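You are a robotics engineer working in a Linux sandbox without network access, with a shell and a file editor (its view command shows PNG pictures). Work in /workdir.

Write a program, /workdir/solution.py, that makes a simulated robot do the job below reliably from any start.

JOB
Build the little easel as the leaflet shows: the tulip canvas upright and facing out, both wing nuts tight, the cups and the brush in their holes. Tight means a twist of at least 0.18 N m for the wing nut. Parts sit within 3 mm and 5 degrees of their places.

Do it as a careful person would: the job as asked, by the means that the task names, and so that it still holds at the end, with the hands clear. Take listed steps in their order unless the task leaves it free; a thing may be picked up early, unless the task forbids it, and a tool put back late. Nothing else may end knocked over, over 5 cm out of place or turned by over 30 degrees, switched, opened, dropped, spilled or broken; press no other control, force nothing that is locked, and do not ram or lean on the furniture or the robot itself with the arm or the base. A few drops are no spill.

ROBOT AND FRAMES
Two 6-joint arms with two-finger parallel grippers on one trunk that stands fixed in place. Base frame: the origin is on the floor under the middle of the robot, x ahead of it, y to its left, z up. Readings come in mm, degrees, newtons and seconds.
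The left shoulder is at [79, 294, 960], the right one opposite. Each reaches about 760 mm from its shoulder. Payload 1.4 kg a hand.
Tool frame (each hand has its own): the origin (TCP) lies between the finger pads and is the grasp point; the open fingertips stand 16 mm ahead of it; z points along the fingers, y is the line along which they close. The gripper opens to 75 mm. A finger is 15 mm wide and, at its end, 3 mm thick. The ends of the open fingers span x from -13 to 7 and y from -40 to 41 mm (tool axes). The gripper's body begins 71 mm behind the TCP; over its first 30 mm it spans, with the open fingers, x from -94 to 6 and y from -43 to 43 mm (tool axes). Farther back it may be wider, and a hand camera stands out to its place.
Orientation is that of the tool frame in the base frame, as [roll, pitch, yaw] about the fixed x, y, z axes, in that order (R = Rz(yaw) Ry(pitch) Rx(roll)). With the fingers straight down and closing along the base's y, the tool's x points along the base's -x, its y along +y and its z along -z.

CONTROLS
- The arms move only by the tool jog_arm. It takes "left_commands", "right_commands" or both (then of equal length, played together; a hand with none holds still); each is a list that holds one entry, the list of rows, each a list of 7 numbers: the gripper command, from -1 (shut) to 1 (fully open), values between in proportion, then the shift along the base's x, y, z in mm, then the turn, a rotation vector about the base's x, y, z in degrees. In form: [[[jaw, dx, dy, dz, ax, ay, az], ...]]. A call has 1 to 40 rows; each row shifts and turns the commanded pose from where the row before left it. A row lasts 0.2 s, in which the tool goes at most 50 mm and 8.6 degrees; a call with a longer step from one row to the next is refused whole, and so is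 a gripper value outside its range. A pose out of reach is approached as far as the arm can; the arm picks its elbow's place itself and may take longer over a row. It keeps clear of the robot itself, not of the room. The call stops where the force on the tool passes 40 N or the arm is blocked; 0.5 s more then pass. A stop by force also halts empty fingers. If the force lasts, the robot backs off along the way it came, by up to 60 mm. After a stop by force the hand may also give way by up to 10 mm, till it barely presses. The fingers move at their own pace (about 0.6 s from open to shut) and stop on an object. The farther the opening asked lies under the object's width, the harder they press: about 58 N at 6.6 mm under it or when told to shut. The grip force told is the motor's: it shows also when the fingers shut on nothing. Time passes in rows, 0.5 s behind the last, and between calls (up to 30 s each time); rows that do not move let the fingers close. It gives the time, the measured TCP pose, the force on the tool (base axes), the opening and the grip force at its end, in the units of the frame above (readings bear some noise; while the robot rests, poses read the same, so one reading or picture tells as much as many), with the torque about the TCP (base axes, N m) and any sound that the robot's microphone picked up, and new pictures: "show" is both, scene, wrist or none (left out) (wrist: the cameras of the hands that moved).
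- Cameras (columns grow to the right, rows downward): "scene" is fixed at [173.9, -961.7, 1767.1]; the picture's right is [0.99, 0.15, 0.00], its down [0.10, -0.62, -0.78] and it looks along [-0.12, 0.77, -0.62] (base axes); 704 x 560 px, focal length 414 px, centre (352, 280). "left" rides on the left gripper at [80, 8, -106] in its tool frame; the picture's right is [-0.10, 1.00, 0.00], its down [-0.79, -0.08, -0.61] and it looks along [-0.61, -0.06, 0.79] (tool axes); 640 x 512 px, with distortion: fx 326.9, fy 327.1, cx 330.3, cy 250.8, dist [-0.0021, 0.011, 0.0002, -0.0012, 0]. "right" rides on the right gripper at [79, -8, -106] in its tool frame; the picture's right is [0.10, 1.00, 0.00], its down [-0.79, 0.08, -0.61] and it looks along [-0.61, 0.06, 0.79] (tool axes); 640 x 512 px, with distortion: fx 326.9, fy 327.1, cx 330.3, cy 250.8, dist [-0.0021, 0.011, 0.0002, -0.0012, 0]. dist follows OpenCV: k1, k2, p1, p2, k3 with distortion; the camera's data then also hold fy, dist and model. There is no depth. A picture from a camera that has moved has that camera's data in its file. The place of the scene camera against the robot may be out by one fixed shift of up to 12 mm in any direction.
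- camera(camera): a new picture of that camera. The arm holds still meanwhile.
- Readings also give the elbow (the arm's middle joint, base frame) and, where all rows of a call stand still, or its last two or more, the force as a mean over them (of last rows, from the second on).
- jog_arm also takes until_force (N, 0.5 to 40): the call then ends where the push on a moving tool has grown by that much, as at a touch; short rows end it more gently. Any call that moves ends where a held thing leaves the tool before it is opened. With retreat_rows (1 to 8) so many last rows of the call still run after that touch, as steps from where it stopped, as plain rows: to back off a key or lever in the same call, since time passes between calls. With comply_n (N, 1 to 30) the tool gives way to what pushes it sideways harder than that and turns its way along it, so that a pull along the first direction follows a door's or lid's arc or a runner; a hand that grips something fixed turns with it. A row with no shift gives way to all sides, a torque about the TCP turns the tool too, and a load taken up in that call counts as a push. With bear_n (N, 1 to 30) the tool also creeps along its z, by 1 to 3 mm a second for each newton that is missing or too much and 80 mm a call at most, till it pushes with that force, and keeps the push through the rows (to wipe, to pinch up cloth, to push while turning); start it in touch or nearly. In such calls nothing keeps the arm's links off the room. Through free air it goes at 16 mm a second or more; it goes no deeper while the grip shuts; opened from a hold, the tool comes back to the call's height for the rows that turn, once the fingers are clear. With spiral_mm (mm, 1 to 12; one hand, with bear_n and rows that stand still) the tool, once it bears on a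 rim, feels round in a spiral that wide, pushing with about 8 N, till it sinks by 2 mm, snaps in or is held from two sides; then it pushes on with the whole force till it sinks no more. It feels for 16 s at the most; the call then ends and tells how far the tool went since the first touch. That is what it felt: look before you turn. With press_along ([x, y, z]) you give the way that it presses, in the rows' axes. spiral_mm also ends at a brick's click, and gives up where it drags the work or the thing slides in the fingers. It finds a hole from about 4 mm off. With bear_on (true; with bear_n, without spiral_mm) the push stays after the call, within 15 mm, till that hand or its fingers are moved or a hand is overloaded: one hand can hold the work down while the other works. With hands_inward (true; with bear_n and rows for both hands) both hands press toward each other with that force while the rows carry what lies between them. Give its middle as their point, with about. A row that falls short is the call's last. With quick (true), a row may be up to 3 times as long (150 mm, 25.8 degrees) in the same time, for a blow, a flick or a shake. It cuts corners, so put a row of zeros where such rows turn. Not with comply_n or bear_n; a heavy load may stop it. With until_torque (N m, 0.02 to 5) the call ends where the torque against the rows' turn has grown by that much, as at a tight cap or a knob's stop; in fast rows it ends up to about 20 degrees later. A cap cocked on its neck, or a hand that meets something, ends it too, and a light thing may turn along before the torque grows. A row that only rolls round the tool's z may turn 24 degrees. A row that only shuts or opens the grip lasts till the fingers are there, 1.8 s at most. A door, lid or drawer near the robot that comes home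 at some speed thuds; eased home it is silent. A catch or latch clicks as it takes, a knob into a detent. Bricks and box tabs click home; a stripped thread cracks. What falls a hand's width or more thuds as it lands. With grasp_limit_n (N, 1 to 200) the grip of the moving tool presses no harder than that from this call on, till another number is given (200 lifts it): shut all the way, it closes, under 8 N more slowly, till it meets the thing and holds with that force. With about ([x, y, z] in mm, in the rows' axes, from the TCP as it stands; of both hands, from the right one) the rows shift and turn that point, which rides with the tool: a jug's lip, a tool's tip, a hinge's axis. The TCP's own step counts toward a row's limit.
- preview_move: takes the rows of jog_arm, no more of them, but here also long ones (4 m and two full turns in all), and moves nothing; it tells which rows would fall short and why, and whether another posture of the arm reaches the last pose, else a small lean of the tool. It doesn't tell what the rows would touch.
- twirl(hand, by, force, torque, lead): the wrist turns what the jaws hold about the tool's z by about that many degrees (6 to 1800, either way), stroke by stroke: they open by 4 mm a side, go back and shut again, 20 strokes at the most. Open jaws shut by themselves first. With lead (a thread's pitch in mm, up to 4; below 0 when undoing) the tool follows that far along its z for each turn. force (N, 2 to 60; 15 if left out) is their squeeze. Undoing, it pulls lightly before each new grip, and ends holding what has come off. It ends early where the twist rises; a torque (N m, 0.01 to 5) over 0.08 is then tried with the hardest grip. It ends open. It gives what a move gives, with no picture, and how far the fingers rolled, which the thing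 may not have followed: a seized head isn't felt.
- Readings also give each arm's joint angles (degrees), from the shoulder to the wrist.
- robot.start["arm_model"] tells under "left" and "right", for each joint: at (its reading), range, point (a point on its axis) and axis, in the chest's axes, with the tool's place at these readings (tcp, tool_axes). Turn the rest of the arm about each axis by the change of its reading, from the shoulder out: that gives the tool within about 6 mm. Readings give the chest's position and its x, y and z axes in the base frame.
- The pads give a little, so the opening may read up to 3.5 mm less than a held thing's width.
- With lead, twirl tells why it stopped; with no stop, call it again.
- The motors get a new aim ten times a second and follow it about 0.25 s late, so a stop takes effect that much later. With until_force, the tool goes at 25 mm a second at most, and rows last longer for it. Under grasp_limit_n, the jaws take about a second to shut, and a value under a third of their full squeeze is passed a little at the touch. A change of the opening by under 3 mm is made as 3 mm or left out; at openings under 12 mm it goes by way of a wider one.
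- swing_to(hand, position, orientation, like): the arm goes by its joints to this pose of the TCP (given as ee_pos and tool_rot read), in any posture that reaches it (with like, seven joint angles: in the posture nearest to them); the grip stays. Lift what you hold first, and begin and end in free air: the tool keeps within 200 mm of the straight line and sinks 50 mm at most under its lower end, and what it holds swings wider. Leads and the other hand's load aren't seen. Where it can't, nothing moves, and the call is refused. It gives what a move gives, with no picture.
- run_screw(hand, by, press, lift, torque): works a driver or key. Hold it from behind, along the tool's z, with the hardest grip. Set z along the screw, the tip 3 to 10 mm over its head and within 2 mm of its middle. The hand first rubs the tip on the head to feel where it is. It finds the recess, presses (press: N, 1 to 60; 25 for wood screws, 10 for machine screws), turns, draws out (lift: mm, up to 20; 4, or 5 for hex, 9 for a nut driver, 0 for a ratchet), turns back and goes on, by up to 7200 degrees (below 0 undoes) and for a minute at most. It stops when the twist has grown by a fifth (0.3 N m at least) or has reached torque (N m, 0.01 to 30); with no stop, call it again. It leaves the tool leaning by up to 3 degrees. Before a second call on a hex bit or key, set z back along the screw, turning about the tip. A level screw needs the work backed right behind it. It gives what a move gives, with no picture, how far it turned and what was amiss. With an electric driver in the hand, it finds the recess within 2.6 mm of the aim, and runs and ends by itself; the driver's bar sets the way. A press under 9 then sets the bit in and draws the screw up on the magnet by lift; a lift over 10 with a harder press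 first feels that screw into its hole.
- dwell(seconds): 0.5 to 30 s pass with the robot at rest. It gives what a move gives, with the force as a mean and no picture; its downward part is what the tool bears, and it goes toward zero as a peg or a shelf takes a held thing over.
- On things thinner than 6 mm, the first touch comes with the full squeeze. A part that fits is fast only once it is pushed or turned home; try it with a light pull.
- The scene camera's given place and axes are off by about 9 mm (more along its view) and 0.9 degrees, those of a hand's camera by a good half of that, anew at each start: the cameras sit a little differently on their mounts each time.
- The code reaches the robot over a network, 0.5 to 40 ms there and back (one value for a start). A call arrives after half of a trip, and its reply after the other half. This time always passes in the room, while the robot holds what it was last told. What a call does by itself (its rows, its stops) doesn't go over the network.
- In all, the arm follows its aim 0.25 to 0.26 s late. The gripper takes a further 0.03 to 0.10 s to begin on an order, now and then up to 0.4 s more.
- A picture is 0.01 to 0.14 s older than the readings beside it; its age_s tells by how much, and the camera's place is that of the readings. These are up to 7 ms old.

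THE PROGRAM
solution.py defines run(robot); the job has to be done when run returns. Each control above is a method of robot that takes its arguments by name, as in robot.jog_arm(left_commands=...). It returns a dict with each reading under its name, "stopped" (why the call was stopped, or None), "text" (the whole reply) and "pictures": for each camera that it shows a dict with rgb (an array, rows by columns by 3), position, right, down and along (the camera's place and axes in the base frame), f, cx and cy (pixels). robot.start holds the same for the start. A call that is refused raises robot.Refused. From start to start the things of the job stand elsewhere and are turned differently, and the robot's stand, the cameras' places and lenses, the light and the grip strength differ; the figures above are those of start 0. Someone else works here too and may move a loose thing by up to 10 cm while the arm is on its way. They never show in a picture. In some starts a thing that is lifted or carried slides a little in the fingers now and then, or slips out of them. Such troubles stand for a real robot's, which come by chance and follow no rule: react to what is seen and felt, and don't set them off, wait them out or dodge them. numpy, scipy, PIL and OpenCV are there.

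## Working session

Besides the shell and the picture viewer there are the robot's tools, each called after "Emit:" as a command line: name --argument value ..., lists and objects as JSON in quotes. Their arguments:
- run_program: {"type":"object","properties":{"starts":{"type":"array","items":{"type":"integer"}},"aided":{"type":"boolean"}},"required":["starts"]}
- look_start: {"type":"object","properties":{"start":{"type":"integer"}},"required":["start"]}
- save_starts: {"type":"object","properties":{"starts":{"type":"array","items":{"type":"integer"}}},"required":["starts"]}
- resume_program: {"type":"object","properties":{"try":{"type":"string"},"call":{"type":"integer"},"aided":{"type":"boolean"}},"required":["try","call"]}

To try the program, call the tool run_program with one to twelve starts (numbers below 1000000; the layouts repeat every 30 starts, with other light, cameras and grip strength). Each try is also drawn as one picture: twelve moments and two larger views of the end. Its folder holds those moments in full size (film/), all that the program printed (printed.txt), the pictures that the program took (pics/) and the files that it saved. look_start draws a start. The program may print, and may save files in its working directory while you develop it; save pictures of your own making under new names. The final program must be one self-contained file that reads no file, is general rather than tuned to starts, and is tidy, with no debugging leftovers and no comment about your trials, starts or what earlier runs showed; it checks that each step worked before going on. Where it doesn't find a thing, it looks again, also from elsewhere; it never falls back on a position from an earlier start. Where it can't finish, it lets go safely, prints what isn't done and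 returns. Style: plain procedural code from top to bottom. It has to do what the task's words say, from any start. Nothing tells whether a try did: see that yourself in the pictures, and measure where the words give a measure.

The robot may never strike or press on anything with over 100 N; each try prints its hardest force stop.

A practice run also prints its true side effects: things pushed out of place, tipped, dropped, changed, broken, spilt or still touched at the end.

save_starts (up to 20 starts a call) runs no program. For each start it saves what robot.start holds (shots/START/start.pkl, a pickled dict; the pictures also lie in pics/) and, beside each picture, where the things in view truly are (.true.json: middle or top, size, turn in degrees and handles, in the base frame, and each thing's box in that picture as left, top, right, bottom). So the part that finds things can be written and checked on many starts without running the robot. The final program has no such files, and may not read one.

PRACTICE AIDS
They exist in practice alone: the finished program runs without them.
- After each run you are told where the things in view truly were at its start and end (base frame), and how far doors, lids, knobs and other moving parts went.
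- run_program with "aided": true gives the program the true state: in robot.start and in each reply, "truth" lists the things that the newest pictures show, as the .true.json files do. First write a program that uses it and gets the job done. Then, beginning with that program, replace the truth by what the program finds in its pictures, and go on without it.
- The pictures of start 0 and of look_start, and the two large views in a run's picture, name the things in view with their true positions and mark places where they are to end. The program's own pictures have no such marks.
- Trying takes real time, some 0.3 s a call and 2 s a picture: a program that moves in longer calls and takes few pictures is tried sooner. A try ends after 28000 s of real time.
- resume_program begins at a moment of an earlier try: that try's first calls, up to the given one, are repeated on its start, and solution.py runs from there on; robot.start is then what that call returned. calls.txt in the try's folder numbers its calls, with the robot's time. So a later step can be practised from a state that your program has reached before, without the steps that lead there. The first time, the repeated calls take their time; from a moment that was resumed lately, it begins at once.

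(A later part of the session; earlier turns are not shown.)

```bash
cd /workdir && sed -n 1,470p src/work.py
```

```text
# ---------------------------------------------------------------- going places

def load_of(hand):
    held = S['held']
    if held is None or held['hand'] != hand:
        return None
    balls = fill(held['model'])
    return np.column_stack([apply(held['pose'], balls[:, :3]), balls[:, 3]])


def travel(hand, T, width=None):
    """Takes the tool to T on a way that is free of all that is known."""
    goal = solve_arm(hand, T)[0]
    load = load_of(hand)
    path = route(hand, angles(hand), goal, width or opening(hand), obstacles(hand), load)
    if path is None:
        raise Trouble('no free way for the ' + hand + ' arm')
    S['goal'][hand], S['lag'][hand] = T, np.zeros(6)
    aims = in_rows(hand, beyond(hand, np.array(path)), (42, 7.5) if load is None else (30, 6))
    if len(aims) > 1:
        aims = np.concatenate([aims[:-1], between(aims[-2], aims[-1], 6)[[2, 4, 5]]])
    if not send(hand, aims, width):
        S['goal'][hand] = tool(hand)
        raise Trouble('the ' + hand + ' arm was stopped on its way')
    if norm(gap(tool(hand), T)[:3]) > 6 and load is None:
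        log('resync', hand, gap(T, tool(hand)))
        S['aim'][hand], S['goal'][hand] = reading(hand), tool(hand)


def posture(hand, x, y, z, yaw, pitch):
    """A tool pose given for the left hand, mirrored for the right one."""
    return shift(x, SIDE[hand] * y, z) @ rz(SIDE[hand] * yaw) @ ry(-pitch) @ frame(R=DOWN)


def park(hand):
    T = posture(hand, 250, 480, 1000, 30, 10)
    if norm(gap(tool(hand), T)[:3]) > 30:
        travel(hand, T, 75)


def effort(hand, poses, width, boxes, least=2.0):
    """How awkward it is to pass through poses (stations, candidates, 4, 4); infinite where it can't be done."""
    q, slack = solve_arm(hand, poses)
    slack = slack.min(0)
    cost = np.full(len(slack), np.inf)
    for some in np.array_split(np.nonzero(slack > 3)[0], len(slack) // 3000 + 1):
        if len(some):
            free = clearance(hand, q[:, some].reshape(-1, 6), width, boxes).reshape(len(q), -1).min(0)
            cost[some] = np.where(free > least, 8 / (slack[some] - 1) + 5 / np.maximum(free, 1), np.inf)
    return cost


# ---------------------------------------------------------------- looking closely

def firmness(pose, shifts, turns):
    """A prior in a model's own frame, from spreads along and about the axes that its pose is given in."""
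    R = np.kron(np.eye(2), pose[:3, :3])
    return R.T @ np.diag(1 / np.square([*shifts, *turns])) @ R


def in_front(view, name):
    """The other things, as they might hide this one in the view."""
    others = [(thing['model'], inv(view['pose']) @ thing['pose']) for key, thing in S['things'].items() if key != name]
    held, other = S['held'], OTHER[view['hand']]
    if held:
        others.append((held['model'], inv(view['pose']) @ tool(held['hand']) @ held['pose']))
    return others + [(bulky(round(opening(other)), other), inv(view['pose']) @ tool(other))]


def sight(view, name, reach=0, slack=4.0):
    """Fits a thing that rests on the table to the view, near where it was last seen."""
    thing, others = S['things'][name], in_front(view, name)
    prior = inv(view['pose']) @ thing['pose']
    start = best_shift(view, thing['model'], prior, reach, others) if reach else prior
    hold = firmness(thing['pose'], (slack, slack, 1.0), (0.3, 0.3, slack))
    result = fit(view, thing['model'], start, hold, others, (6, 4, 2.5, 1.5, 1, 0.8) if reach else (2.5, 1.5, 1, 0.8), prior)
    result['pose'] = view['pose'] @ result['C']
    log_fit(view, name, thing['model'], result, others, gap(thing['pose'], result['pose']))
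    return result


def lookouts(hand, point, distance, boxes, count=500):
    """Tool poses, in free air and within reach, from which the hand's camera sees the point."""
    chance = np.random.default_rng(len(S['sights']))
    heading = np.degrees(np.arctan2(point[1] - 300 * SIDE[hand], point[0] - 60))
    turn = rz(heading + chance.uniform(-110, 110, count)) @ ry(chance.uniform(-60, 20, count)) @ rx(chance.uniform(-30, 30, count))
    poses = frame(point) @ turn @ frame(R=DOWN) @ shift(0.37 * distance - 80, 0, 106 - 0.93 * distance)
    return poses[np.isfinite(effort(hand, poses[None], 75, boxes, 25)) & (poses[:, 2, 3] > TABLE + 80)]


def study_base(hand, count):
    """Looks at the base from postures unlike those before, which teaches the arm's errors."""
    for _ in range(count):
        poses = lookouts(hand, S['things']['base']['pose'][:3, 3], 250, obstacles(hand))
        if len(poses) == 0:
            return
        before = np.array([np.zeros(6)] + [s['q'] for s in S['sights'] if s['hand'] == hand])
        travel(hand, poses[norm(solve_arm(hand, poses)[0][:, None] - before).min(1).argmax()], 75)
        view = look(hand)
        result = fit(view, BASE, best_shift(view, BASE, inv(view['pose']) @ S['marks'][-1], 25), [15, 15, 15, 4, 4, 4],
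                     in_front(view, 'base'), (6, 4, 2.5, 1.5, 1, 0.8))
        log_fit(view, 'study', BASE, result, (), gap(S['marks'][-1], view['pose'] @ result['C']))
        if result['support'] > 0.75 and result['count'] > 100:
            note_sight(view, result, len(S['marks']) - 1)
            calibrate()
            S['things']['base']['pose'] = S['marks'][-1]
        elif result['support'] < 0.5 and result['count'] > 100:
            S['doubts'].add('base')
            raise Trouble('the base is not where it was')


# ---------------------------------------------------------------- choosing a grip

def grip_poses(kind):
    return np.array([grip['pose'] for grip in KINDS[kind]['grips']])


def wide(kind, askew=0.0):
    """The opening with which the fingers come down on a part, when turned askew to it by so many degrees."""
    a, width = np.radians(abs(askew)), KINDS[kind]['grips'][0]['width']
    return width + 16 + 150 * a if kind == 'canvas' else (width + 24 * np.sin(a)) / np.cos(a) + 16 - 8 * (a > 0)


def way_up(kind, T, askew):
    """The shift from the grip to where the tool hovers; a canvas that has been tilted in its slot comes out aslant."""
    return 30 * unit(UP - T[..., :3, 1] * T[..., 2:3, 1]) if kind == 'canvas' and askew else HOVER * UP


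def both_hands(function, *arguments):
    return [np.array(part) for part in zip(*[function(hand, *arguments) for hand in SIDE])]


def pick_costs(hand, kind, poses, boxes, askew=0.0):
    """For each pose of a part and each grip: the least cost of taking it so, and the tool's pose for that.

    A part that is gripped askew turns into line as the fingers shut: the canvas tilts in its slot, all else turns on the table.
    """
    G, same = grip_poses(kind), KINDS[kind]['same']
    T = poses[:, None, None] @ same[:, None] @ G
    pivots = frame(apply(T, PAD[:3, 3])) if kind != 'canvas' else poses[:, None, None] @ shift(z=6.5) @ ry(90)
    T = pivots @ rz(askew) @ inv(pivots) @ T
    cost = np.full(T.shape[:3], np.inf)
    some = (T[..., 2, 2] < -0.3) & (np.abs(T[..., 2, 1]) < 0.22) & (wide(kind, askew) <= 75)
    lifts = frame(np.array([0, 0.45, 1])[:, None, None] * way_up(kind, T[some], askew))
    cost[some] = effort(hand, lifts @ T[some], wide(kind, askew), boxes)
    for failed in S['failed']:
        cost += 3 * (failed['hand'] == hand) * np.exp(-norm((T - failed['T']) * [3, 3, 3, 0.02]).sum(-1))
    best = cost.argmin(1)
    index = np.arange(len(poses))[:, None], best, np.arange(len(G))
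    return cost[index], T[index]


def place_costs(hand, step, things):
    """For each grip: the least cost of putting the part in its place with it, and the part's goal in the base for that."""
    kind = step['kind']
    G, width = grip_poses(kind), KINDS[kind]['grips'][0]['width']
    goals = step['goal'] @ (spins(rz, 15) if kind == 'nut' else KINDS[kind]['same'])
    stations = [frame(step['out'] * height) for height in np.linspace(4 * (kind == 'washer'), step['lead'], 4)]
    stations += [frame(step['hover'])]
    if kind == 'nut':
        stations += [step['goal'] @ shift(z=z) @ rz(turn) @ inv(step['goal']) for z in (1, 10) for turn in (6, -45, -96)]
    T = (things['base']['pose'] @ np.array(stations))[:, None, None] @ goals[:, None] @ G
    cost = effort(hand, T.reshape(len(stations), -1, 4, 4), min(width + 8, 75), scenery(things), 1.2).reshape(T.shape[1:3])
    after = both_hands(pinch_costs, step, things, 4)[0].min() / 2 if kind == 'peg' else 0
    return cost.min(0) + own_costs(kind) + after, goals[cost.argmin(0)]


@functools.lru_cache(20)
def own_costs(kind):
    """The grips' own costs; infinite for those in which the hand would meet the part itself."""
    balls = np.vstack([hand_balls(round(wide(kind))), [87, 0, -115, 24]])
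    free = room(apply(grip_poses(kind), balls[:, :3]), balls[:, 3], boxes_of(KINDS[kind]['model'], np.eye(4)))
    return np.array([grip['cost'] for grip in KINDS[kind]['grips']]) + np.where(free > 2, 0, np.inf)


@functools.lru_cache(20)
def built(count):
    """The easel after so many steps."""
    return joined((BASE, np.eye(4)), *[(KINDS[step['kind']]['model'], step['goal']) for step in STEPS[:count]])


def easel(pose):
    """The base with all that has been fitted to it; it is recognised by its own edges alone."""
    return {'kind': 'base', 'model': dict(BASE, solids=built(S['done'])['solids']), 'pose': pose}


def scene_at(site, step):
    """The easel at the site as it will be before the step, with all that will still be in its holder then."""
    count = [other is step for other in STEPS].index(True)
    gone = [other['kind'] for other in STEPS[:count + 1]]
    things = {name: thing for name, thing in S['things'].items() if thing['kind'] in HOLDERS + STORED and thing['kind'] not in gone}
    return dict(things, base={'model': built(count), 'pose': site})


def last_step(kind):
    return [step for step in STEPS if step['kind'] == kind][-1]


def free_spots(kind, boxes, count=160):
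    """Poses in which such a part could rest on the table with room about it."""
    model = KINDS[kind]['model']
    balls, chance = fill(model, 30), np.random.default_rng(S['done'] + len(S['failed']))
    x, y, yaw = chance.uniform([240, -560, 0], [520, 560, 360], (4000, 3)).T
    poses = shift(x, y, TABLE) @ rz(yaw) @ centred(model, KINDS[kind]['rest'])
    centres = apply(poses, balls[:, :3])
    free = room(centres, balls[:, 3], boxes, 35) * on_table(centres, 35).all(1)
    order = np.argsort(-free, kind='stable')[:count]
    return poses[order[free[order] > 5]]


def next_move(name, step, things, keep_off=()):
    """The cheapest next move of the part among these things: into the easel, or to a spot from which it gets there.

    Without a step the part is only put by for later, clear of the boxes keep_off.
    """
    kind, pose, boxes = S['things'][name]['kind'], S['things'][name]['pose'][None], scenery(things)

    def move(cost, T, askew=0.0, **target):
        side, grip = np.unravel_index(cost.argmin(), cost.shape)
        return dict(name=name, cost=cost.min(), hand=list(SIDE)[side], grip=KINDS[kind]['grips'][grip], T=T[side, 0, grip], askew=askew,
                    **{key: value[side, grip] for key, value in target.items()})

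    take, T = both_hands(pick_costs, kind, pose, boxes)
    finish, goals = both_hands(place_costs, step or last_step(kind), things if step else scene_at(S['site'], last_step(kind)))
    moves = [move(take[:, 0] + finish + (0 if step else np.inf), T, goal=goals)]
    if moves[0]['cost'] < 5 or np.isinf(finish).all():
        return moves[0]
    later = boxes + boxes_of(built(len(STEPS)), S['site'])
    pegs_due = any(other['kind'] == 'peg' for other in STEPS[S['done']:])
    spots = free_spots(kind, later + list(keep_off) + [(inv(S['site']), *box) for box in ELBOW_ROOM[:1 + pegs_due]])
    if len(spots) == 0:
        return moves[0]
    at_spot, tools = both_hands(pick_costs, kind, spots, later)
    for _ in range(3):
        onward = at_spot + own_costs(kind) + (at_spot + finish[:, None]).min((0, 2))[:, None] + (8 if kind in STORED else 3)
        finish = np.minimum(finish, onward.min(1))
    spot = np.take_along_axis(tools, onward.argmin(1)[:, None, :, None, None], 1)[:, 0] @ inv(grip_poses(kind))
    moves.append(move(take[:, 0] + onward.min(1), T, spot=spot))
    for askew in np.outer(KINDS[kind].get('askew', (8, 16, 25, 35)), (1, -1)).ravel():
        if min(m['cost'] for m in moves) > 9 + abs(askew) / 8 + 5 * (kind in STORED):
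            take, T = both_hands(pick_costs, kind, pose, boxes, askew)
            extra = abs(askew) / 2 if kind == 'canvas' else 2 + abs(askew) / 8
            moves.append(move(take[:, 0] + onward.min(1) + extra, T, askew, spot=spot))
    if min(m['cost'] for m in moves) > 18 and kind not in STORED + ('cup',):
        moves += drags(name, boxes, onward.min(1))
    return min(moves, key=lambda m: m['cost'])


TIPS = np.array([(x, y, 16) for x in (-5, 5.5) for y in (-3, 3)])


def drags(name, boxes, onward):
    """Ways to draw a part with the tips of the shut fingers to where it can be gripped, or at least towards the hands."""
    kind, model, pose = (S['things'][name][key] for key in ('kind', 'model', 'pose'))
    ways = np.array([apply(rz(turn), (length, 0, 0)) for turn in range(0, 360, 20) for length in (40, 80, 130, 190)])
    balls, parts = fill(model, 12), np.linspace(0, 1, 12)
    centres = apply(pose, balls[:, :3]) + (ways[:, None] * parts[:, None])[:, :, None]
    free = room(centres.reshape(-1, len(balls), 3), balls[:, 3], boxes).reshape(len(ways), -1)
    ways = ways[(free > np.minimum(free[:, :1] - 1 + 30 * parts, 5)).all(1) & on_table(centres[:, -1], 5).all(1)]
    if len(ways) == 0:
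        return []
    then = (both_hands(pick_costs, kind, frame(ways) @ pose, boxes)[0] + onward[:, None]).min((0, 2))
    far = np.min([norm(centres[0, 0].mean(0)[:2] + np.vstack([ways, UP])[:, :2] - [370, y]) for y in (-250, 0, 250)], 0)
    then = np.minimum(then, np.where(far[:-1] < far[-1] - 25, 20 + far[:-1] / 20, np.inf)) + norm(ways) / 100
    flat, chance, found = pose @ inv(KINDS[kind]['rest']), np.random.default_rng(len(S['failed'])), []
    low, high = np.moveaxis(np.sort(apply(KINDS[kind]['rest'], bounds(model)), 1), 1, 0)

    def heights(points, margin):
        return (((points[:, None] > low - margin) & (points[:, None] < high + margin))[..., :2].all(-1) * high[:, 2]).max(1)

    spots = chance.uniform(low.min(0), high.max(0), (4000, 3))
    spots[:, 2] = heights(spots, -2.5)
    spots = spots[spots[:, 2] > np.maximum(heights(spots, 2) - 1, 0)][:1200]
    for k, hand in itertools.product([k for k in np.argsort(then)[:6] if np.isfinite(then[k])], SIDE):
        steady = apply(flat, spots[heights(spots + 0.5 * spots[:, 2:] * (unit(ways[k]) @ flat[:3, :3]), 0) > 0])
        heading = np.degrees(np.arctan2(pose[1, 3] - 300 * SIDE[hand], pose[0, 3] - 60))
        yaw, pitch, roll = chance.uniform([-100, -58, -40], [100, 40, 40], (len(steady), 3)).T
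        turns = rz(heading + yaw) @ ry(pitch) @ rx(roll) @ frame(R=DOWN)
        tips = TIPS[apply(turns, TIPS)[..., 2].argmin(1)]
        T = frame(steady) @ turns @ frame(-tips)
        cost = effort(hand, frame([30 * UP, 5 * UP, ways[k] / 2 + 5 * UP, ways[k] + 5 * UP, ways[k] + 30 * UP])[:, None] @ T, 0, boxes, 4)
        cost += norm(steady - centres[0, 0].mean(0)) / 60 + np.where(clearance(hand, solve_arm(hand, shift(z=5) @ T)[0], 0, boxes_of(model, pose)) > 2.5, 0, np.inf)
        if len(cost):
            best = cost.argmin()
            found.append(dict(name=name, cost=cost[best] + then[k] + 8, hand=hand, T=T[best], askew=0.0, tip=tips[best], way=ways[k]))
    return found


def plan_move(name, step, keep_off=(), waiting=()):
    """The part's next move or, if other parts are in its way, the next move of one of these."""
    move, things = next_move(name, step, without(name), keep_off), S['things']
    if move['cost'] < 20 or len(waiting) > 1:
        return move
    near = [things[name]['pose'][:3, 3]] + [apply(S['site'], spot) for spot in ((0, -110, 0), (-170, 30, 0), (170, 30, 0)) if step]
    others = [other for other in without(name, *waiting) if things[other]['kind'] not in ('base', 'washer', 'brush') + HOLDERS]
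    blockers = sorted(others, key=lambda other: norm(apply(things[other]['pose'], things[other]['model']['points'])[:, None] - near).min())[:6]
    easier = next_move(name, step, without(name, *blockers), keep_off)
    if not easier['cost'] + 12 < move['cost']:
        return move
    for other in blockers[::-1]:
        fewer = [blocker for blocker in blockers if blocker != other]
        trial = next_move(name, step, without(name, *fewer), keep_off) if fewer else move
        if trial['cost'] < easier['cost'] + 8:
            blockers, easier = fewer, trial
    keep_off = list(keep_off) + arm_boxes(easier['hand'], solve_arm(easier['hand'], easier['T'])[0])
    firsts = [plan_move(other, None, keep_off, (*waiting, name)) for other in blockers]
    moves = [dict(first, cost=first['cost'] + easier['cost'] + 8 * (len(blockers) - 1)) for first in firsts]
    return min([move] + moves, key=lambda option: option['cost'])


HOLDERS = ('rack', 'stand', 'leaflet')
STORED = ('canvas', 'washer', 'brush')
# What the hands need free round the easel: before it, and at its sides till the pegs are in.
ELBOW_ROOM = np.array([[(-130, -230, 12), (130, 0, 200)], [(-215, -70, -8), (215, 130, 200)]])
HOVER = 45.0


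# ---------------------------------------------------------------- taking and putting

def retreat(hand, distance=HOVER):
    """Draws the open hand straight back to where it has most room."""
    T, boxes = tool(hand), obstacles(hand)
    ways = unit([UP, UP - T[:3, 2], -T[:3, 2], -T[:3, 2] * [1, 1, 0.2]])
    q, slack = solve_arm(hand, frame(ways * np.linspace(0.15, 1, 6)[:, None, None] * distance) @ T)
    free = clearance(hand, q.reshape(-1, 6), opening(hand), boxes).reshape(6, -1)
    score = np.minimum(free.min(0), 3) * 10 + free[-1] + 10 * np.minimum(slack.min(0), 0)
    S['goal'][hand] = T
    glide(hand, frame(ways[score.argmax()] * distance) @ T, 8)


def close_look(move, up, width):
    """Hovers over the part, and gives the move's tool pose anew for where the part is seen to be."""
    hand, name, thing = move['hand'], move['name'], S['things'][move['name']]
    park(OTHER[hand])
    roomy = clearance(hand, solve_arm(hand, frame([0.7 * up, up]) @ move['T'])[0], 75, obstacles(hand)).min() > 8
    S['failed'].append(move)
    travel(hand, frame(up) @ move['T'], 75 if roomy else width)
    S['failed'].pop()
    result = sight(look(hand), name, 21)
    if result['support'] < (0.7 if np.ptp(bounds(thing['model'])) > 60 else 0.55) - 0.15 * ('hunted' in thing):
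        S['doubts'].add(name)
        raise Trouble('the ' + name + ' is not where it was')
    before, slid = thing['pose'], gap(thing['pose'], result['pose'])
    thing['pose'] = nudged(before, slid[[0, 1, 5]])
    return shift(z=slid[2]) @ thing['pose'] @ inv(before) @ move['T']


def drag(move):
    """Presses the shut fingers on the part and draws it over the table."""
    hand, name, way, tip = (move[key] for key in ('hand', 'name', 'way', 'tip'))
    T = close_look(move, 30 * UP, 0)
    glide(hand, shift(z=15) @ T, width=0)
    settle(hand, shift(z=5) @ T, tip, 1.2, tries=3)
    # rows, share of the way, press, pull
    k = ramp([(0, 0, 0, 0), (4, 0, 6, 0), (int(norm(way) / 6), 1, 6, 2.5), (3, 1, 6, 1)])
    drive(hand, frame(k[:, :1] * way) @ T, k[:, 1:] @ [-UP, unit(way)], tip)
    gone = gap(T, tool(hand)) * [1, 1, 0, 0, 0, 0]
    log('dragged', way, gone)
    S['things'][name]['pose'] = frame(gone[:3]) @ S['things'][name]['pose']
    S['doubts'].add(name)
    S['failed'].append(move)
    S['goal'][hand] = tool(hand)
    glide(hand, shift(z=30) @ tool(hand), 6)


def grasp(move):
    """Takes hold of a part as planned, after a close look at it. Gives the way up from there."""
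    hand, name, grip, askew = (move[key] for key in ('hand', 'name', 'grip', 'askew'))
    thing = S['things'][name]
    kind, up = KINDS[thing['kind']], way_up(thing['kind'], move['T'], askew)
    T = close_look(move, up, wide(thing['kind'], askew))
    S['failed'].append(move)
    glide(hand, frame(up * 0.6) @ T, width=wide(thing['kind'], askew))
    settle(hand, frame(6 * unit(up)) @ T, PAD[:3, 3], 1.2, tries=3)
    settle(hand, T, PAD[:3, 3], 0.8, tries=2)
    set_grip(hand, 0, 2, grasp_limit_n=kind.get('force', 200))
    log('gripped', name, opening(hand), S['now'][hand + '_gripper_force'], off_by(hand, T, PAD[:3, 3]))
    if not grip['width'] - 4.5 < opening(hand) < (wide(thing['kind'], askew) - 4 if askew else grip['width'] + 2):
        set_grip(hand, wide(thing['kind'], askew))
        S['doubts'].add(name)
        raise Trouble('the fingers missed the ' + name)
    S['failed'].pop()
    pose = inv(grip['pose'])
    slid = gap(pose @ frame(kind['middle']), inv(tool(hand)) @ T @ pose @ frame(kind['middle'])) * [1, 0, 1, 0, 1, 0]
    pose = frame(apply(pose, kind['middle']) + slid[:3], rot(slid[3:]) @ pose[:3, :3]) @ inv(frame(kind['middle']))
    S['held'] = dict(S['things'].pop(name), name=name, hand=hand, pose=pose, taken=pose, weight=kind['weight'],
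                     width=min(opening(hand), grip['width']), source=thing['pose'])
    return up


def pick(move):
    hand, up = move['hand'], grasp(move)
    if move['askew']:
        relax(hand)
    glide(hand, frame(up) @ S['goal'][hand], 8)
    log('lifted', gap(S['goal'][hand], tool(hand)))


def let_go(hand):
    held, S['held'] = S['held'], None
    drive(hand, [S['goal'][hand]] * 3, width=min(opening(hand) + 10, 75))
    return held


def put_down(hand, pose):
    """Sets the held part down on the table at pose."""
    T = pose @ inv(S['held']['pose'])
    travel(hand, shift(z=HOVER) @ T)
    settle(hand, shift(z=6) @ T, PAD[:3, 3], 1.5, tries=2)
    glide(hand, shift(z=-1) @ T, 3)
    held = let_go(hand)
    S['things'][held['name']] = new_thing(held['kind'], pose)
    retreat(hand)


def easel_parts(step):
    """The model, in the base's frame, of what the step's part fits into, and how well its place is known.

    The uprights have play, so only the edges near the mouth count for what goes onto them.
    """
    model, mouths = built(S['done']), apply(frame(step['out'] * step['lead']) @ step['goal'], np.array(step['tips'], float))
    height = mouths[0, 2]
    if height > 0:
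        near = (norm(model['points'][:, None] - mouths).min(1) < 55) & (model['points'][:, 2] > 0.1)
        rods = [rod for rod in model['rods'] if norm(rod[0] - mouths).min() < 55]
        model = dict(model, rods=rods, **{key: model[key][near] for key in ('points', 'tangents', 'ids')})
    play = 1.5 + height / 100
    return model, known_about(frame(mouths.mean(0)), (play, play, 1.0), (0.3, 0.3, 0.3 + play / 5))


def around(view):
    """What may hide the held part and what may hide its mate, placed in the view."""
    held, back = S['held'], inv(view['pose'])
    hand, W = back @ tool(held['hand']), back @ S['things']['base']['pose']
    others = [(thing['model'], back @ thing['pose']) for name, thing in S['things'].items()
              if name != 'base' and norm(thing['pose'][:2, 3] - S['things']['base']['pose'][:2, 3]) < 330]
    if view['hand'] != held['hand']:
        others.append((bulky(round(opening(held['hand'])), held['hand']), hand))
    return others + [(S['things']['base']['model'], W)], others + [(held['model'], hand @ held['pose'])]


def slop(C, point):
    """The spread, in a model's frame, that a fit has beyond its own reckoning: most along the line of sight."""
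    line = (inv(C)[:3, 3] - point) * 0.008
    spread = np.diag(np.square([0.1] * 3 + [0.15] * 3))
    spread[:3, :3] += np.outer(line, line)
    return spread


def edge_info(view, model, C, others):
    points, tangents, _ = contour(view, model, C, others)
    if len(points) < 8:
        return np.zeros((6, 6))
    J = slope(view, C, points, image_edges(view, C, points, tangents)[1])
    return J.T @ J / 4


def watch(step, goal, poses):
    """Takes the free hand to where its camera best sees the held part meet its place."""
    held, W = S['held'], S['things']['base']['pose']
    hand, mate, easel_known = OTHER[held['hand']], *easel_parts(step)
    tips = np.array(step['tips'], float)
    point = apply(W @ frame(step['out'] * step['lead']) @ goal, tips.mean(0))
    boxes = obstacles(hand)
    for T in poses:
        boxes += arm_boxes(held['hand'], solve_arm(held['hand'], T)[0], 75, load_of(held['hand']), 20)
    options = np.concatenate([lookouts(hand, point, distance, boxes)[:25] for distance in (200, 250, 310)])
    part = tool(held['hand']) @ held['pose']
```

```bash
cd /workdir && sed -n 471,920p src/work.py
```

```text
    own = unit((inv(part) @ camera_pose(held['hand'], angles(held['hand'])))[:3, 3] - tips.mean(0))
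    known = np.diag(1 / np.square([2.0] * 6))
    known[:3, :3] += (np.eye(3) - np.outer(own, own)) / 0.6 ** 2
    across = np.eye(3) - np.outer(step['out'], step['out']) * 0.8
    doubts = []
    for T in options:
        view = dict(S['blank'][hand], pose=T @ S['mount'][hand])
        for_part, for_mate = around(view)
        C, E, X = inv(view['pose']) @ part, inv(view['pose']) @ W, adjoint(inv(part) @ W)
        spread = X @ np.linalg.inv(edge_info(view, mate, E, for_mate) + easel_known) @ X.T + slop(C, tips.mean(0))
        info = edge_info(view, held['model'], C, for_part)
        spread = np.linalg.inv(known + np.linalg.solve(np.eye(6) + info @ spread, info))
        at_tips = [across @ goal[:3, :3] @ adjoint(frame(-tip))[:3] for tip in tips]
        doubts.append(np.sqrt(max(np.trace(A @ spread @ A.T) for A in at_tips)))
    for k in np.argsort(doubts)[:4]:
        try:
            travel(hand, options[k], 75)
            log('watch', len(options), np.sort(doubts)[[0, len(doubts) // 2]], options[k][:3, 3])
            return [hand]
        except Trouble:
            continue
    return []


def see_base(view, reach=5):
    """Fits the base to the view, near where it was last seen."""
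    base = S['things']['base']
    prior, others = inv(view['pose']) @ base['pose'], in_front(view, 'base')
    start = best_shift(view, base['model'], prior, reach, others)
    result = fit(view, base['model'], start, [6, 6, 1.5, 0.3, 0.3, 2], others, (4, 2.5, 1.5, 1, 0.8), prior)
    result['pose'] = view['pose'] @ result['C']
    log_fit(view, 'base', base['model'], result, others, gap(base['pose'], result['pose']))
    return result


def follow_base(views, reach=5):
    """Notes where the base has been pushed to, if it has. True if it was seen."""
    base = S['things']['base']
    good = [r for r in (see_base(view, reach) for view in views) if r['support'] > 0.65 and r['count'] > 70]
    if good:
        moved = np.average([gap(base['pose'], r['pose'])[[0, 1, 5]] for r in good], 0, [r['count'] ** 2 for r in good])
        if norm(moved[:2]) > 2.5 or abs(moved[2]) > 0.6:
            log('easel moved', moved)
            base['pose'] = nudged(base['pose'], moved)
    return len(good) > 0


def see_mate(view, step, others):
    """Fits the part of the easel that the step's part goes into."""
    mate, known = easel_parts(step)
    prior = inv(view['pose']) @ S['things']['base']['pose']
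    starts = (prior, best_shift(view, mate, prior, 9, others))
    result = max((fit(view, mate, start, known, others, (3, 2, 1.5, 1, 0.8), prior) for start in starts), key=lambda r: r['support'])
    log_fit(view, 'mate', mate, result, others, untwist(inv(prior) @ result['C']))
    return result


def known_about(T, shifts, turns):
    """A prior in a model's frame, from spreads along and about the axes of a frame T in it."""
    back = adjoint(inv(T))
    return back.T @ np.diag(1 / np.square([*shifts, *turns])) @ back


def evidence(result, prior, hold, spread):
    """What a fit's edges alone tell about the change from its prior, given a further spread: a weight and a pull."""
    damp = np.linalg.inv(np.eye(6) + result['info'] @ spread) * (result['support'] > 0.45)
    return damp @ result['info'], damp @ (result['info'] + hold) @ untwist(inv(prior) @ result['C'])


def see_held(view, others):
    """Fits the held part in its own hand's view, and follows it if it has slid between the pads."""
    held = S['held']
    to_camera = inv(view['pose']) @ tool(held['hand'])
    prior, pads = to_camera @ held['taken'], inv(held['taken']) @ PAD
    hold = known_about(pads, (1, 0.25, 1), (0.4, 0.7, 0.4))
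    result = fit(view, held['model'], prior, hold, others, (2.5, 1.5, 1, 0.8))
    if result['support'] < (0.5 if result['count'] < 80 else 0.75):
        loose = known_about(pads, (4, 0.4, 4), (0.7, 6, 0.7))
        starts = [prior @ pads @ shift(x, 0, z) @ ry(turn) @ inv(pads) for x, z, turn in SLIDES]
        best = max((fit(view, held['model'], start, loose, others, prior=prior) for start in starts), key=lambda r: r['support'])
        if best['support'] > max(result['support'] + 0.15, 0.65):
            log('slid in the hand', result['support'], best['support'], untwist(inv(prior @ pads) @ best['C'] @ pads))
            prior, hold, held['taken'] = best['C'], hold / 4, inv(to_camera) @ best['C']
            result = fit(view, held['model'], prior, hold, others, (1.5, 1, 0.8))
    log_fit(view, 'held ' + held['name'], held['model'], result, others, untwist(inv(prior @ pads) @ result['C'] @ pads))
    return result['support'], hold, *evidence(result, prior, hold, slop(prior, pads[:3, 3]))


SLIDES = [(0, 0, 0), (0, 0, 4), (4, 0, 0), (-4, 0, 0), (0, 0, 6), (0, 0, -6), (0, 0, 13), (0, 0, -13)]


def line_up(step, hands):
    """Measures how the held part stands to its place in the easel, with the cameras of these hands, its own first.

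    Two small errors are weighed, both in the part's frame: of the hand against the easel, and of the part in the hand.
    True if the part was seen in the hand.
    """
    held, views = S['held'], [look(hand) for hand in hands]
    seen = follow_base(views)
    W, tip = S['things']['base']['pose'], np.mean(step['tips'], 0)
    known = easel_parts(step)[1]
    support, hold, weight, own_pull = see_held(views[0], around(views[0])[0])
    X = inv(W) @ tool(held['hand']) @ held['taken']
    total, pull, both = np.zeros((12, 12)), np.concatenate([np.zeros(6), own_pull]), np.hstack([np.eye(6)] * 2)
    total[:6, :6], total[6:, 6:] = known_about(inv(held['taken']), (2.5, 2.5, 2.5), (0.5, 0.5, 0.5)), hold + weight
    for view in views:
        for_part, for_mate = around(view)
        prior = inv(view['pose']) @ W
        mate = see_mate(view, step, for_mate)
        seen |= mate['support'] > 0.4
        if view is views[0]:
            weight, more = evidence(mate, prior, known, slop(prior, apply(X, tip)))
            total[:6, :6] += adjoint(X).T @ weight @ adjoint(X)
            pull[:6] -= adjoint(X).T @ more
        elif mate['support'] > 0.45:
            so_far, A = both @ np.linalg.solve(total, pull), adjoint(inv(X))
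            spread = A @ np.linalg.inv(mate['info'] + known) @ A.T + slop(mate['C'] @ X, tip)
            hold = np.linalg.inv(both @ np.linalg.solve(total, both.T) + spread) / 2
            prior = mate['C'] @ X @ twist(so_far)
            part = fit(view, held['model'], prior, hold, for_part, (3, 2, 1.5, 1, 0.8))
            log_fit(view, held['name'], held['model'], part, for_part, untwist(inv(prior) @ part['C']))
            weight, more = evidence(part, prior, hold, spread)
            total += both.T @ weight @ both
            pull += both.T @ (more + weight @ so_far)
    if not seen:
        S['doubts'].add('base')
        raise Trouble('the easel is not where it was')
    change = np.linalg.solve(total, pull)
    log('line_up', change, np.sqrt(np.diag(both @ np.linalg.solve(total, both.T))))
    held['pose'] = held['taken'] @ twist(both @ change)
    return support > 0.5


def ramp(keys):
    """Rows between key rows; the first number of a key tells how many rows lead to it."""
    keys = np.array(keys, float)
    return np.concatenate([keys[:1, 1:]] + [np.linspace(a[1:], b[1:], int(b[0]) + 1)[1:] for a, b in zip(keys, keys[1:])])


def leaning(step, goal, signs):
    """The tool's poses, forces and bearing points that work a part in: it lands leaning, so that one edge dips into the
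    hole, slides till that edge meets the hole's wall, and is then set straight."""
    held, W = S['held'], S['things']['base']['pose']
    out = W[:3, :3] @ step['out']
    u, v = signs[0] * W[:3, 0], signs[1] * np.cross(out, W[:3, 0])
    mouth = frame(out * step['lead']) @ W @ goal @ inv(held['pose'])
    tips = apply(held['pose'], np.array(step['tips'], float))
    first = tips[(apply(mouth, tips) @ u).argmax()]
    lean, swing = (5.0, 0.0) if len(tips) == 1 else (3.0, 1.3)
    # rows, lean to u and to v, swing of the far tip, slide along u and v, height, force along u and v, press, way to the middle
    k = ramp([(0, lean, 5, -swing, -2.2, -2.2, 5, 0, 0, 0, 0), (4, lean, 5, -swing, -2.2, -2.2, -1.5, 0, 0, 0, 0),
              (2, lean, 5, -swing, -2.2, -2.2, -1.5, 0, 0, 1, 0), (6, lean, 5, -swing, 1.2, 1.2, -1.5, 0.7, 0.7, 1, 0),
              (2, lean, 5, -swing, 1.2, 1.2, -3, 0.7, 0.7, 1.2, 0), (5, 0, 5, -swing, 0, 1.2, -4, 0, 0.7, 1.2, 1),
              (5, 0, 5, swing, 0, 1.2, -4, 0, 0.7, 1.2, 1), (5, 0, 0, 0, 0, 0, -5, 0, 0, 1.5, 1),
              (2, 0.7, 0, 0, 0, 0, -5, 0, 0, 1.8, 1), (2, -0.7, -1, 0, 0, 0, -5, 0, 0, 1.8, 1), (2, 0, 0, 0, 0, 0, -5, 0, 0, 1.8, 1)])
    k[:, 5] = np.maximum(k[:, 5], -0.9 / stiffness(held['hand'], mouth, first, out))
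    u2, v2, pivot = step['sense'] * u, step['sense'] * v, apply(mouth, first)
    turns = rot(k[:, :3] @ [np.cross(out, u), np.cross(out, v), np.cross(v2, u)])
    poses = frame(pivot + k[:, 3:6] @ [u2, v2, out], turns) @ frame(-pivot) @ mouth
    return poses, k[:, 6:9] @ [u2, v2, -out], first + k[:, 9:] * (tips.mean(0) - first)


def height_of(step, goal):
    """How far the held part's tips still are from home, the farthest of them."""
    held, W = S['held'], S['things']['base']['pose']
    tips = np.array(step['tips'], float)
    return ((apply(inv(W) @ tool(held['hand']) @ held['pose'], tips) - apply(goal, tips)) @ step['out']).max()


def way_in(step, goal, height):
    """The tool's pose with the held part so high over its home."""
    return S['things']['base']['pose'] @ frame(step['out'] * height) @ goal @ inv(S['held']['pose'])


def turned(T, point, turns):
    """The tool's pose turned about one of its points by each of the rotation vectors."""
    return frame(apply(T, point), rot(turns)) @ frame(-apply(T, point)) @ T


def relax(hand):
    """Takes the strain off a hand that is held fast."""
    for _ in range(2):
        drive(hand, [tool(hand)] * 2)


def press_home(step, goal, hands):
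    """Pushes the entered part home, harder and with a wiggle where it sticks. True if it got there."""
    held, W = S['held'], S['things']['base']['pose']
    hand, out, tip = held['hand'], W[:3, :3] @ step['out'], apply(held['pose'], np.mean(step['tips'], 0))
    S['goal'][hand] = way_in(step, goal, max(min(height_of(step, goal), step['lead'] - 5), 0))
    glide(hand, way_in(step, goal, -1), 6, push=-out * step['force'][0] / 2, point=tip)
    log('home?', height_of(step, goal), off_by(hand, way_in(step, goal, 0), tip))
    T = way_in(step, goal, 0)
    wiggle = np.array([(1, 0), (0, 1), (-1, 0), (0, -1), (0, 0), (0, 0)]) @ [W[:3, 0], np.cross(out, W[:3, 0])] * 0.8
    for force in step['force']:
        drive(hand, turned(T, tip, wiggle), -out * force, tip, (6, 2))
        log('pushed', force, height_of(step, goal), off_by(hand, T, tip), gap(T, tool(hand))[3:], S['now'][hand + '_force'])
        if height_of(step, goal) < 0.8:
            break
    drive(hand, [T] * 2, pace=(6, 2))
    log('eased', height_of(step, goal), off_by(hand, T, tip))
    return height_of(step, goal) < 3


def centre_home(step, goal, hands):
    """Stands the canvas down in the middle of the groove, along which it can slide."""
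    held, along = S['held'], S['things']['base']['pose'][:3, 0]
    hand, lead = held['hand'], 0.0
    for attempt in range(6):
        S['goal'][hand], T = tool(hand), frame(along * lead) @ way_in(step, goal, 0)
        settle(hand, shift(z=4) @ T, held['pose'][:3, 3], 1.0, tries=2)
        drive(hand, shift(z=np.array([2, 0, -1, -1, -1])) @ T, -np.array([0, 0, 0, 1, 2])[:, None] * UP, held['pose'][:3, 3])
        line_up(step, hands)
        aside = off_by(hand, way_in(step, goal, 0), held['pose'][:3, 3]) @ along
        log('aside', aside, height_of(step, goal))
        if abs(aside) < 1.0:
            break
        lead -= aside / 2
    return height_of(step, goal) < 3


def see_nut(hand, pose):
    """Where the nut stands on its stud and how it is turned, seen between the open fingers; None if it isn't there."""
    view = look(hand)
    prior = inv(view['pose']) @ pose
    best = fit(view, NUT, best_shift(view, NUT, prior, 6), [2, 2, 1, 0.5, 0.5, 1.5], (), (3, 2, 1.5, 1, 0.8), prior)
    if best['support'] < 0.62:
        starts = [best_shift(view, NUT, prior @ rz(turn), 12) for turn in range(0, 180, 12)]
        best = max((fit(view, NUT, start, [3, 3, 1, 0.5, 0.5, 5]) for start in starts), key=lambda r: r['support'])
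    seen = view['pose'] @ best['C']
    log_fit(view, 'nut', NUT, best, (), gap(pose, seen))
    return frame(seen[:3, 3]) @ rz(yaw_of(seen)) if best['support'] > 0.55 else None


def turn_nut(hand, at, grip, start, end):
    """Turns the gripped nut clockwise from start to end, slowly once it bites. True if it is tight."""
    def trails(turn):
        return wrap(yaw_of(tool(hand) @ inv(grip)) - turn)

    if drive(hand, frame(at) @ rz(np.linspace(start, end, 13)[1:]) @ grip, pace=(30, 8), until_torque=0.15) and trails(end) < 1.3:
        log('stroke', start - end, trails(end), opening(hand))
        return False
    for turn in np.arange(end + trails(end) - 3, end - 4, -3):
        drive(hand, [frame(at) @ rz(turn) @ grip] * 3)
        log('tighten', turn - end, trails(turn), S['now'][hand + '_ft_torque'][2])
        if trails(turn) > TIGHT and abs(S['now'][hand + '_ft_torque'][2]) > 0.28:
            return True
    return False


def screw_home(step, goal, hands):
    """Runs the caught nut down in quarter turns, holding it by the hub and by the wing tips in turn, till it is tight."""
    line_up(step, hands)
    log('caught?', height_of(step, goal))
    if height_of(step, goal) > step['lead'] - 1.6:
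        return False
    held, S['held'] = S['held'], None
    hand, grip = held['hand'], inv(held['pose'])
    end, nut = yaw_of(S['things']['base']['pose'] @ goal) - 90, tool(hand) @ held['pose']
    start, unseen = end + 90, 0
    for stroke in range(48):
        if turn_nut(hand, nut[:3, 3], grip, start, end):
            S['held'] = dict(held, width=opening(hand))
            return True
        nut = tool(hand) @ inv(grip)
        nut, grip = frame(nut[:3, 3]) @ rz(yaw_of(nut)), shift(z=1) @ inv(held['pose'])
        drive(hand, [tool(hand)] * 3 + list(frame(nut[:3, 3]) @ rz(np.linspace(end, end + 90, 13)) @ grip), pace=(30, 8), width=46)
        seen = see_nut(hand, nut)
        nut, unseen = (nut, unseen + 1) if seen is None else (seen, 0)
        start = min(end + 12 + (yaw_of(nut) - end - 12) % 90, end + 96)
        settle(hand, frame(nut[:3, 3]) @ rz(start) @ grip, held['pose'][:3, 3], 1.2, tries=2)
        set_grip(hand, 0, 2)
        if opening(hand) < 9 or unseen > 5:
            break
    raise Trouble('the ' + held['name'] + ' could not be tightened')


TIGHT = 1.9


def drop_home(step, goal, hands):
    """Lowers the washer till the fingertips are just over the crossbar. True if it is seen to be on the stud."""
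    held = S['held']
    S['goal'][held['hand']] = way_in(step, goal, height_of(step, goal))
    glide(held['hand'], way_in(step, goal, 3), 2)
    seen = line_up(step, hands)
    off = off_by(held['hand'], way_in(step, goal, 0), held['pose'][:3, 3])
    log('home?', seen, off, (tool(held['hand']) @ held['pose'])[2, 2])
    return seen and norm(off[:2]) < 3 and off[2] < 6.5


def twist_in(step, goal, hands):
    """Twists the entered peg on, under a push that the loose base can bear. True if it is far enough in to stay."""
    held = S['held']
    hand, out, tip = held['hand'], S['things']['base']['pose'][:3, :3] @ step['out'], apply(held['pose'], step['tips'][0])
    for force in step['force']:
        k = ramp([(0, 0, force / 2), (2, 0, force)] + [(3, 8, force), (3, -8, force)] * 4 + [(3, 0, force)])
        drive(hand, turned(way_in(step, goal, max(height_of(step, goal) - 2, 0)), tip, k[:, :1] * out), -k[:, 1:] * out, tip)
        drive(hand, [way_in(step, goal, height_of(step, goal))] * 3)
        line_up(step, hands)
        depth = step['lead'] - height_of(step, goal)
        log('twisted', force, depth, off_by(hand, way_in(step, goal, 0), tip))
        if not 1.5 < depth < 6:
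            break
    return depth > 3


def insert(step, goal, hands):
    """Works the held part into the mouth of its place and then home."""
    held, lead = S['held'], step['lead']
    hand, out = held['hand'], S['things']['base']['pose'][:3, :3] @ step['out']
    strokes = np.array([leaning(step, goal, signs)[0][[0, 6, 14, 24]] for signs in step['leans']])
    q, slack = solve_arm(hand, strokes)
    free = clearance(hand, q.reshape(-1, 6), opening(hand), obstacles(hand)).reshape(slack.shape)
    ease = np.minimum(slack.min(1), 6) + np.minimum(free.min(1), 3) * 2
    order = [int(k) for k in np.argsort(-ease) if ease[k] > min(ease.max() - 2, 4)]
    log('leans', slack.min(1), free.min(1), order)
    for attempt in range(12):
        settle(hand, way_in(step, goal, lead + 6), apply(held['pose'], np.mean(step['tips'], 0)), 1.5, out, 2)
        line_up(step, hands)
        poses, forces, points = leaning(step, goal, step['leans'][order[attempt % len(order)]])
        settle(hand, poses[0], points[0], 1.0, out, 3)
        drive(hand, poses[1:], forces[1:], points[1:])
        log('entered?', attempt, height_of(step, goal) - lead, off_by(hand, poses[-1], points[-1]))
        if height_of(step, goal) < lead - step['bite'] and step['finish'](step, goal, hands):
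            return
        drive(hand, [tool(hand)] * 2)
    raise Trouble('the ' + held['name'] + ' did not go in')


def bring(step, goal):
    """Takes the held part to just before its place, and the other hand to where it can watch. Gives the hands that see it."""
    hand = S['held']['hand']
    travel(hand, S['things']['base']['pose'] @ frame(step['hover']) @ goal @ inv(S['held']['pose']))
    hands = [hand] + watch(step, goal, [way_in(step, goal, 0), way_in(step, goal, step['lead'])])
    line_up(step, hands)
    return hands


# ---------------------------------------------------------------- checking a fitted part, and pinching a peg home

def see_fitted(view, name, step):
    """How the part that was let go sits in the easel, or None if the view doesn't show it there; and the easel's pose."""
    thing = S['things'][name]
    follow_base([view])
    thing['pose'] = S['things']['base']['pose'] @ thing['seat']
    mate, slide = see_mate(view, step, in_front(view, 'base')), 4 * (step['kind'] == 'peg')
    prior, others = mate['C'] @ thing['seat'], in_front(view, name)
    hold = firmness(thing['seat'], 1.2 + slide * np.abs(step['out']), (1.5, 1.5, 1.5))
    starts = [mate['C'] @ frame(step['out'] * way * slide) @ thing['seat'] for way in {0, -1, 1, -2, -3, 2} if slide or way == 0]
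    part = max((fit(view, thing['model'], start, hold, others, (3, 2, 1.5, 1, 0.8)) for start in starts), key=lambda r: r['support'])
    seat, line = inv(mate['C']) @ part['C'], unit(apply(inv(mate['C']), (0, 0, 0)) - thing['seat'][:3, 3])
    off = gap(thing['seat'], seat)[:3] * (1 - np.abs(step['out']) * (slide > 0))
    log_fit(view, 'placed ' + name, thing['model'], part, others, gap(step['goal'], seat))
    log('placed', name, view['hand'], mate['support'], part['count'], part['support'], gap(step['goal'], seat)[:3], norm(off - line * (off @ line)))
    there = part['support'] > 0.56 and part['count'] > 20 and norm(off - line * (off @ line)) < 3
    return seat if there else None, view['pose'] @ mate['C']


def is_there(name, step):
    """True if a hand's camera shows the part in its place, from where the hands are or from another side."""
    for turn, hand in enumerate([S['things'][name]['by'], OTHER[S['things'][name]['by']]] * 3):
        if turn > 1:
            poses = lookouts(hand, S['things'][name]['pose'][:3, 3], 160 + 20 * turn, obstacles(hand))
            if len(poses) == 0:
                continue
            travel(hand, poses[0], 75)
        if see_fitted(look(hand), name, step)[0] is not None:
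            return True
    return False


PINCH = np.array([-3.0, 0.0, 7.0])


def pinch_costs(hand, step, things, least=2):
    """The least cost of setting the fingers before a peg and behind its upright, first straight and then askew.

    Gives that cost and, in the base's frame, the tool's two poses; the hand comes from the upright's outer side.
    """
    outward = 90 - 90 * np.sign(step['goal'][0, 3])
    flip, pitch, roll, askew = np.array([(180 * (pitch > 0), pitch, roll, askew) for pitch in (-46, -50, -55, -60, 60, 63)
                                         for roll in (0, -4, 4) for askew in (-33, 33)]).T
    poses = np.array([step['goal'] @ shift(y=-4) @ rx(roll) @ rz(outward + flip + turn) @ ry(-pitch) @ frame(R=DOWN) @ frame(-PINCH)
                      for turn in (0 * askew, askew)])
    stations = np.concatenate([poses, shift(y=-8) @ poses[:1], shift(y=-8) @ poses[:1] @ shift(z=-30), poses[1:] @ shift(z=-30)])
    cost = effort(hand, things['base']['pose'] @ stations, 75, scenery(things), least) + np.abs(roll) / 4 + (pitch > 0)
    return cost.min(), poses[:, cost.argmin()]


def pinch(hand, end, width):
    """Shuts the fingers bit by bit from that opening on, while the tool goes to end, and opens them again."""
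    poses = np.concatenate([[S['goal'][hand]] * 3, between(S['goal'][hand], end, 10), [end] * 4])
    S['goal'][hand] = end
    send(hand, forward(hand, beyond(hand, solve_arm(hand, poses)[0])), ramp([(0, width + 8), (3, width), (10, 29), (3, 25)])[:, 0], grasp_limit_n=200)
    log('pinched', opening(hand), S['now'][hand + '_gripper_force'], gap(end, tool(hand)))
    set_grip(hand, 68)


def pinch_home(name, step):
    """Squeezes the entered peg into its upright. True once it is seen to be home.

    The straight pinch ends when the peg's tip comes out behind and meets the finger; the askew one leaves room for the tip,
    and a last straight one sets the peg square again.
    """
    costs, poses = both_hands(pinch_costs, step, S['things'])
    log('pinch', costs)
    if np.isinf(costs.min()):
        raise Trouble('there is no room to press the ' + name + ' home')
    hand, (straight, askew) = list(SIDE)[costs.argmin()], poses[costs.argmin()]
    park(OTHER[hand])
    travel(hand, S['things']['base']['pose'] @ shift(y=-6) @ straight @ shift(z=-30), 75)
    for attempt in range(5):
        seat, W = see_fitted(look(hand), name, step)
        log_truth(name)
        if seat is not None:
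            S['things'][name]['seat'] = seat
        proud = (S['things'][name]['seat'] - step['goal'])[:3, 3] @ step['out']
        if seat is not None and proud < 1.5 + 0.3 * attempt or seat is None and attempt > 0:
            break
        if proud > 6:
            settle(hand, W @ shift(y=1 - proud / 2) @ straight, PINCH, 1.5, tries=2, width=75)
            pinch(hand, W @ shift(y=-1) @ straight, 38 + proud)
        glide(hand, W @ straight)
        settle(hand, W @ shift(y=-1) @ askew, PINCH, 1.5, tries=2)
        pinch(hand, W @ askew, 44)
        glide(hand, W @ shift(y=2) @ straight)
        pinch(hand, S['goal'][hand], 46)
        glide(hand, W @ straight @ shift(z=-30), width=75)
    return seat is not None and proud < 2.7


def step(kind, place, lead, hover, tips=((0, 0, 0),), out=UP, force=(2.5, 5, 10), sense=1, bite=3.2, finish=press_home,
         leans=((1, 1), (1, -1), (-1, -1), (-1, 1))):
    return dict(kind=kind, goal=shift(*place), lead=lead, hover=np.array(hover, float), tips=tips, out=np.array(out, float),
                force=force, sense=sense, bite=bite, finish=finish, leans=leans)


ENDS = [(x, 0, 0) for x in POSTS]
ONE_WAY = ((1, -1), (-1, -1))
STEPS = ([step('upright', (x, 35, 0), 18, (0, 0, 48), [(0, 0, -18)]) for x in POSTS[::-1]]
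         + [step('peg', (x, 27.2, 22), 20, (0, -42, 18), [(0, 20, 0)], (0, -1, 0), (2.5, 3, 3.5),
                 bite=1.2, finish=twist_in, leans=ONE_WAY) for x in POSTS]
         + [step('ledge', (0, 35, 29), 131, (0, 0, 178), ENDS, sense=-1),
            step('canvas', (0, 16.3, 42), 13, (0, -22, 42), ENDS, finish=centre_home, leans=ONE_WAY),
            step('clamp', (0, 35, 132), 28, (0, 0, 75), ENDS, sense=-1),
            step('crossbar', (0, 35, 160), 23, (0, 0, 48), ENDS, sense=-1)]
         + [step('washer', (x, 35, 172), 11, (0, 0, 36), sense=-1, finish=drop_home) for x in POSTS]
         + [step('nut', (x, 35, 174), 9, (0, 0, 34), sense=-1, bite=0.8, finish=screw_home) for x in POSTS]
         + [step('cup', (x, -50, -16), 16, (0, 0, 45)) for x in (-45, 45)] + [step('brush', (103, -48, -16), 16, (0, 0, 45))])
```

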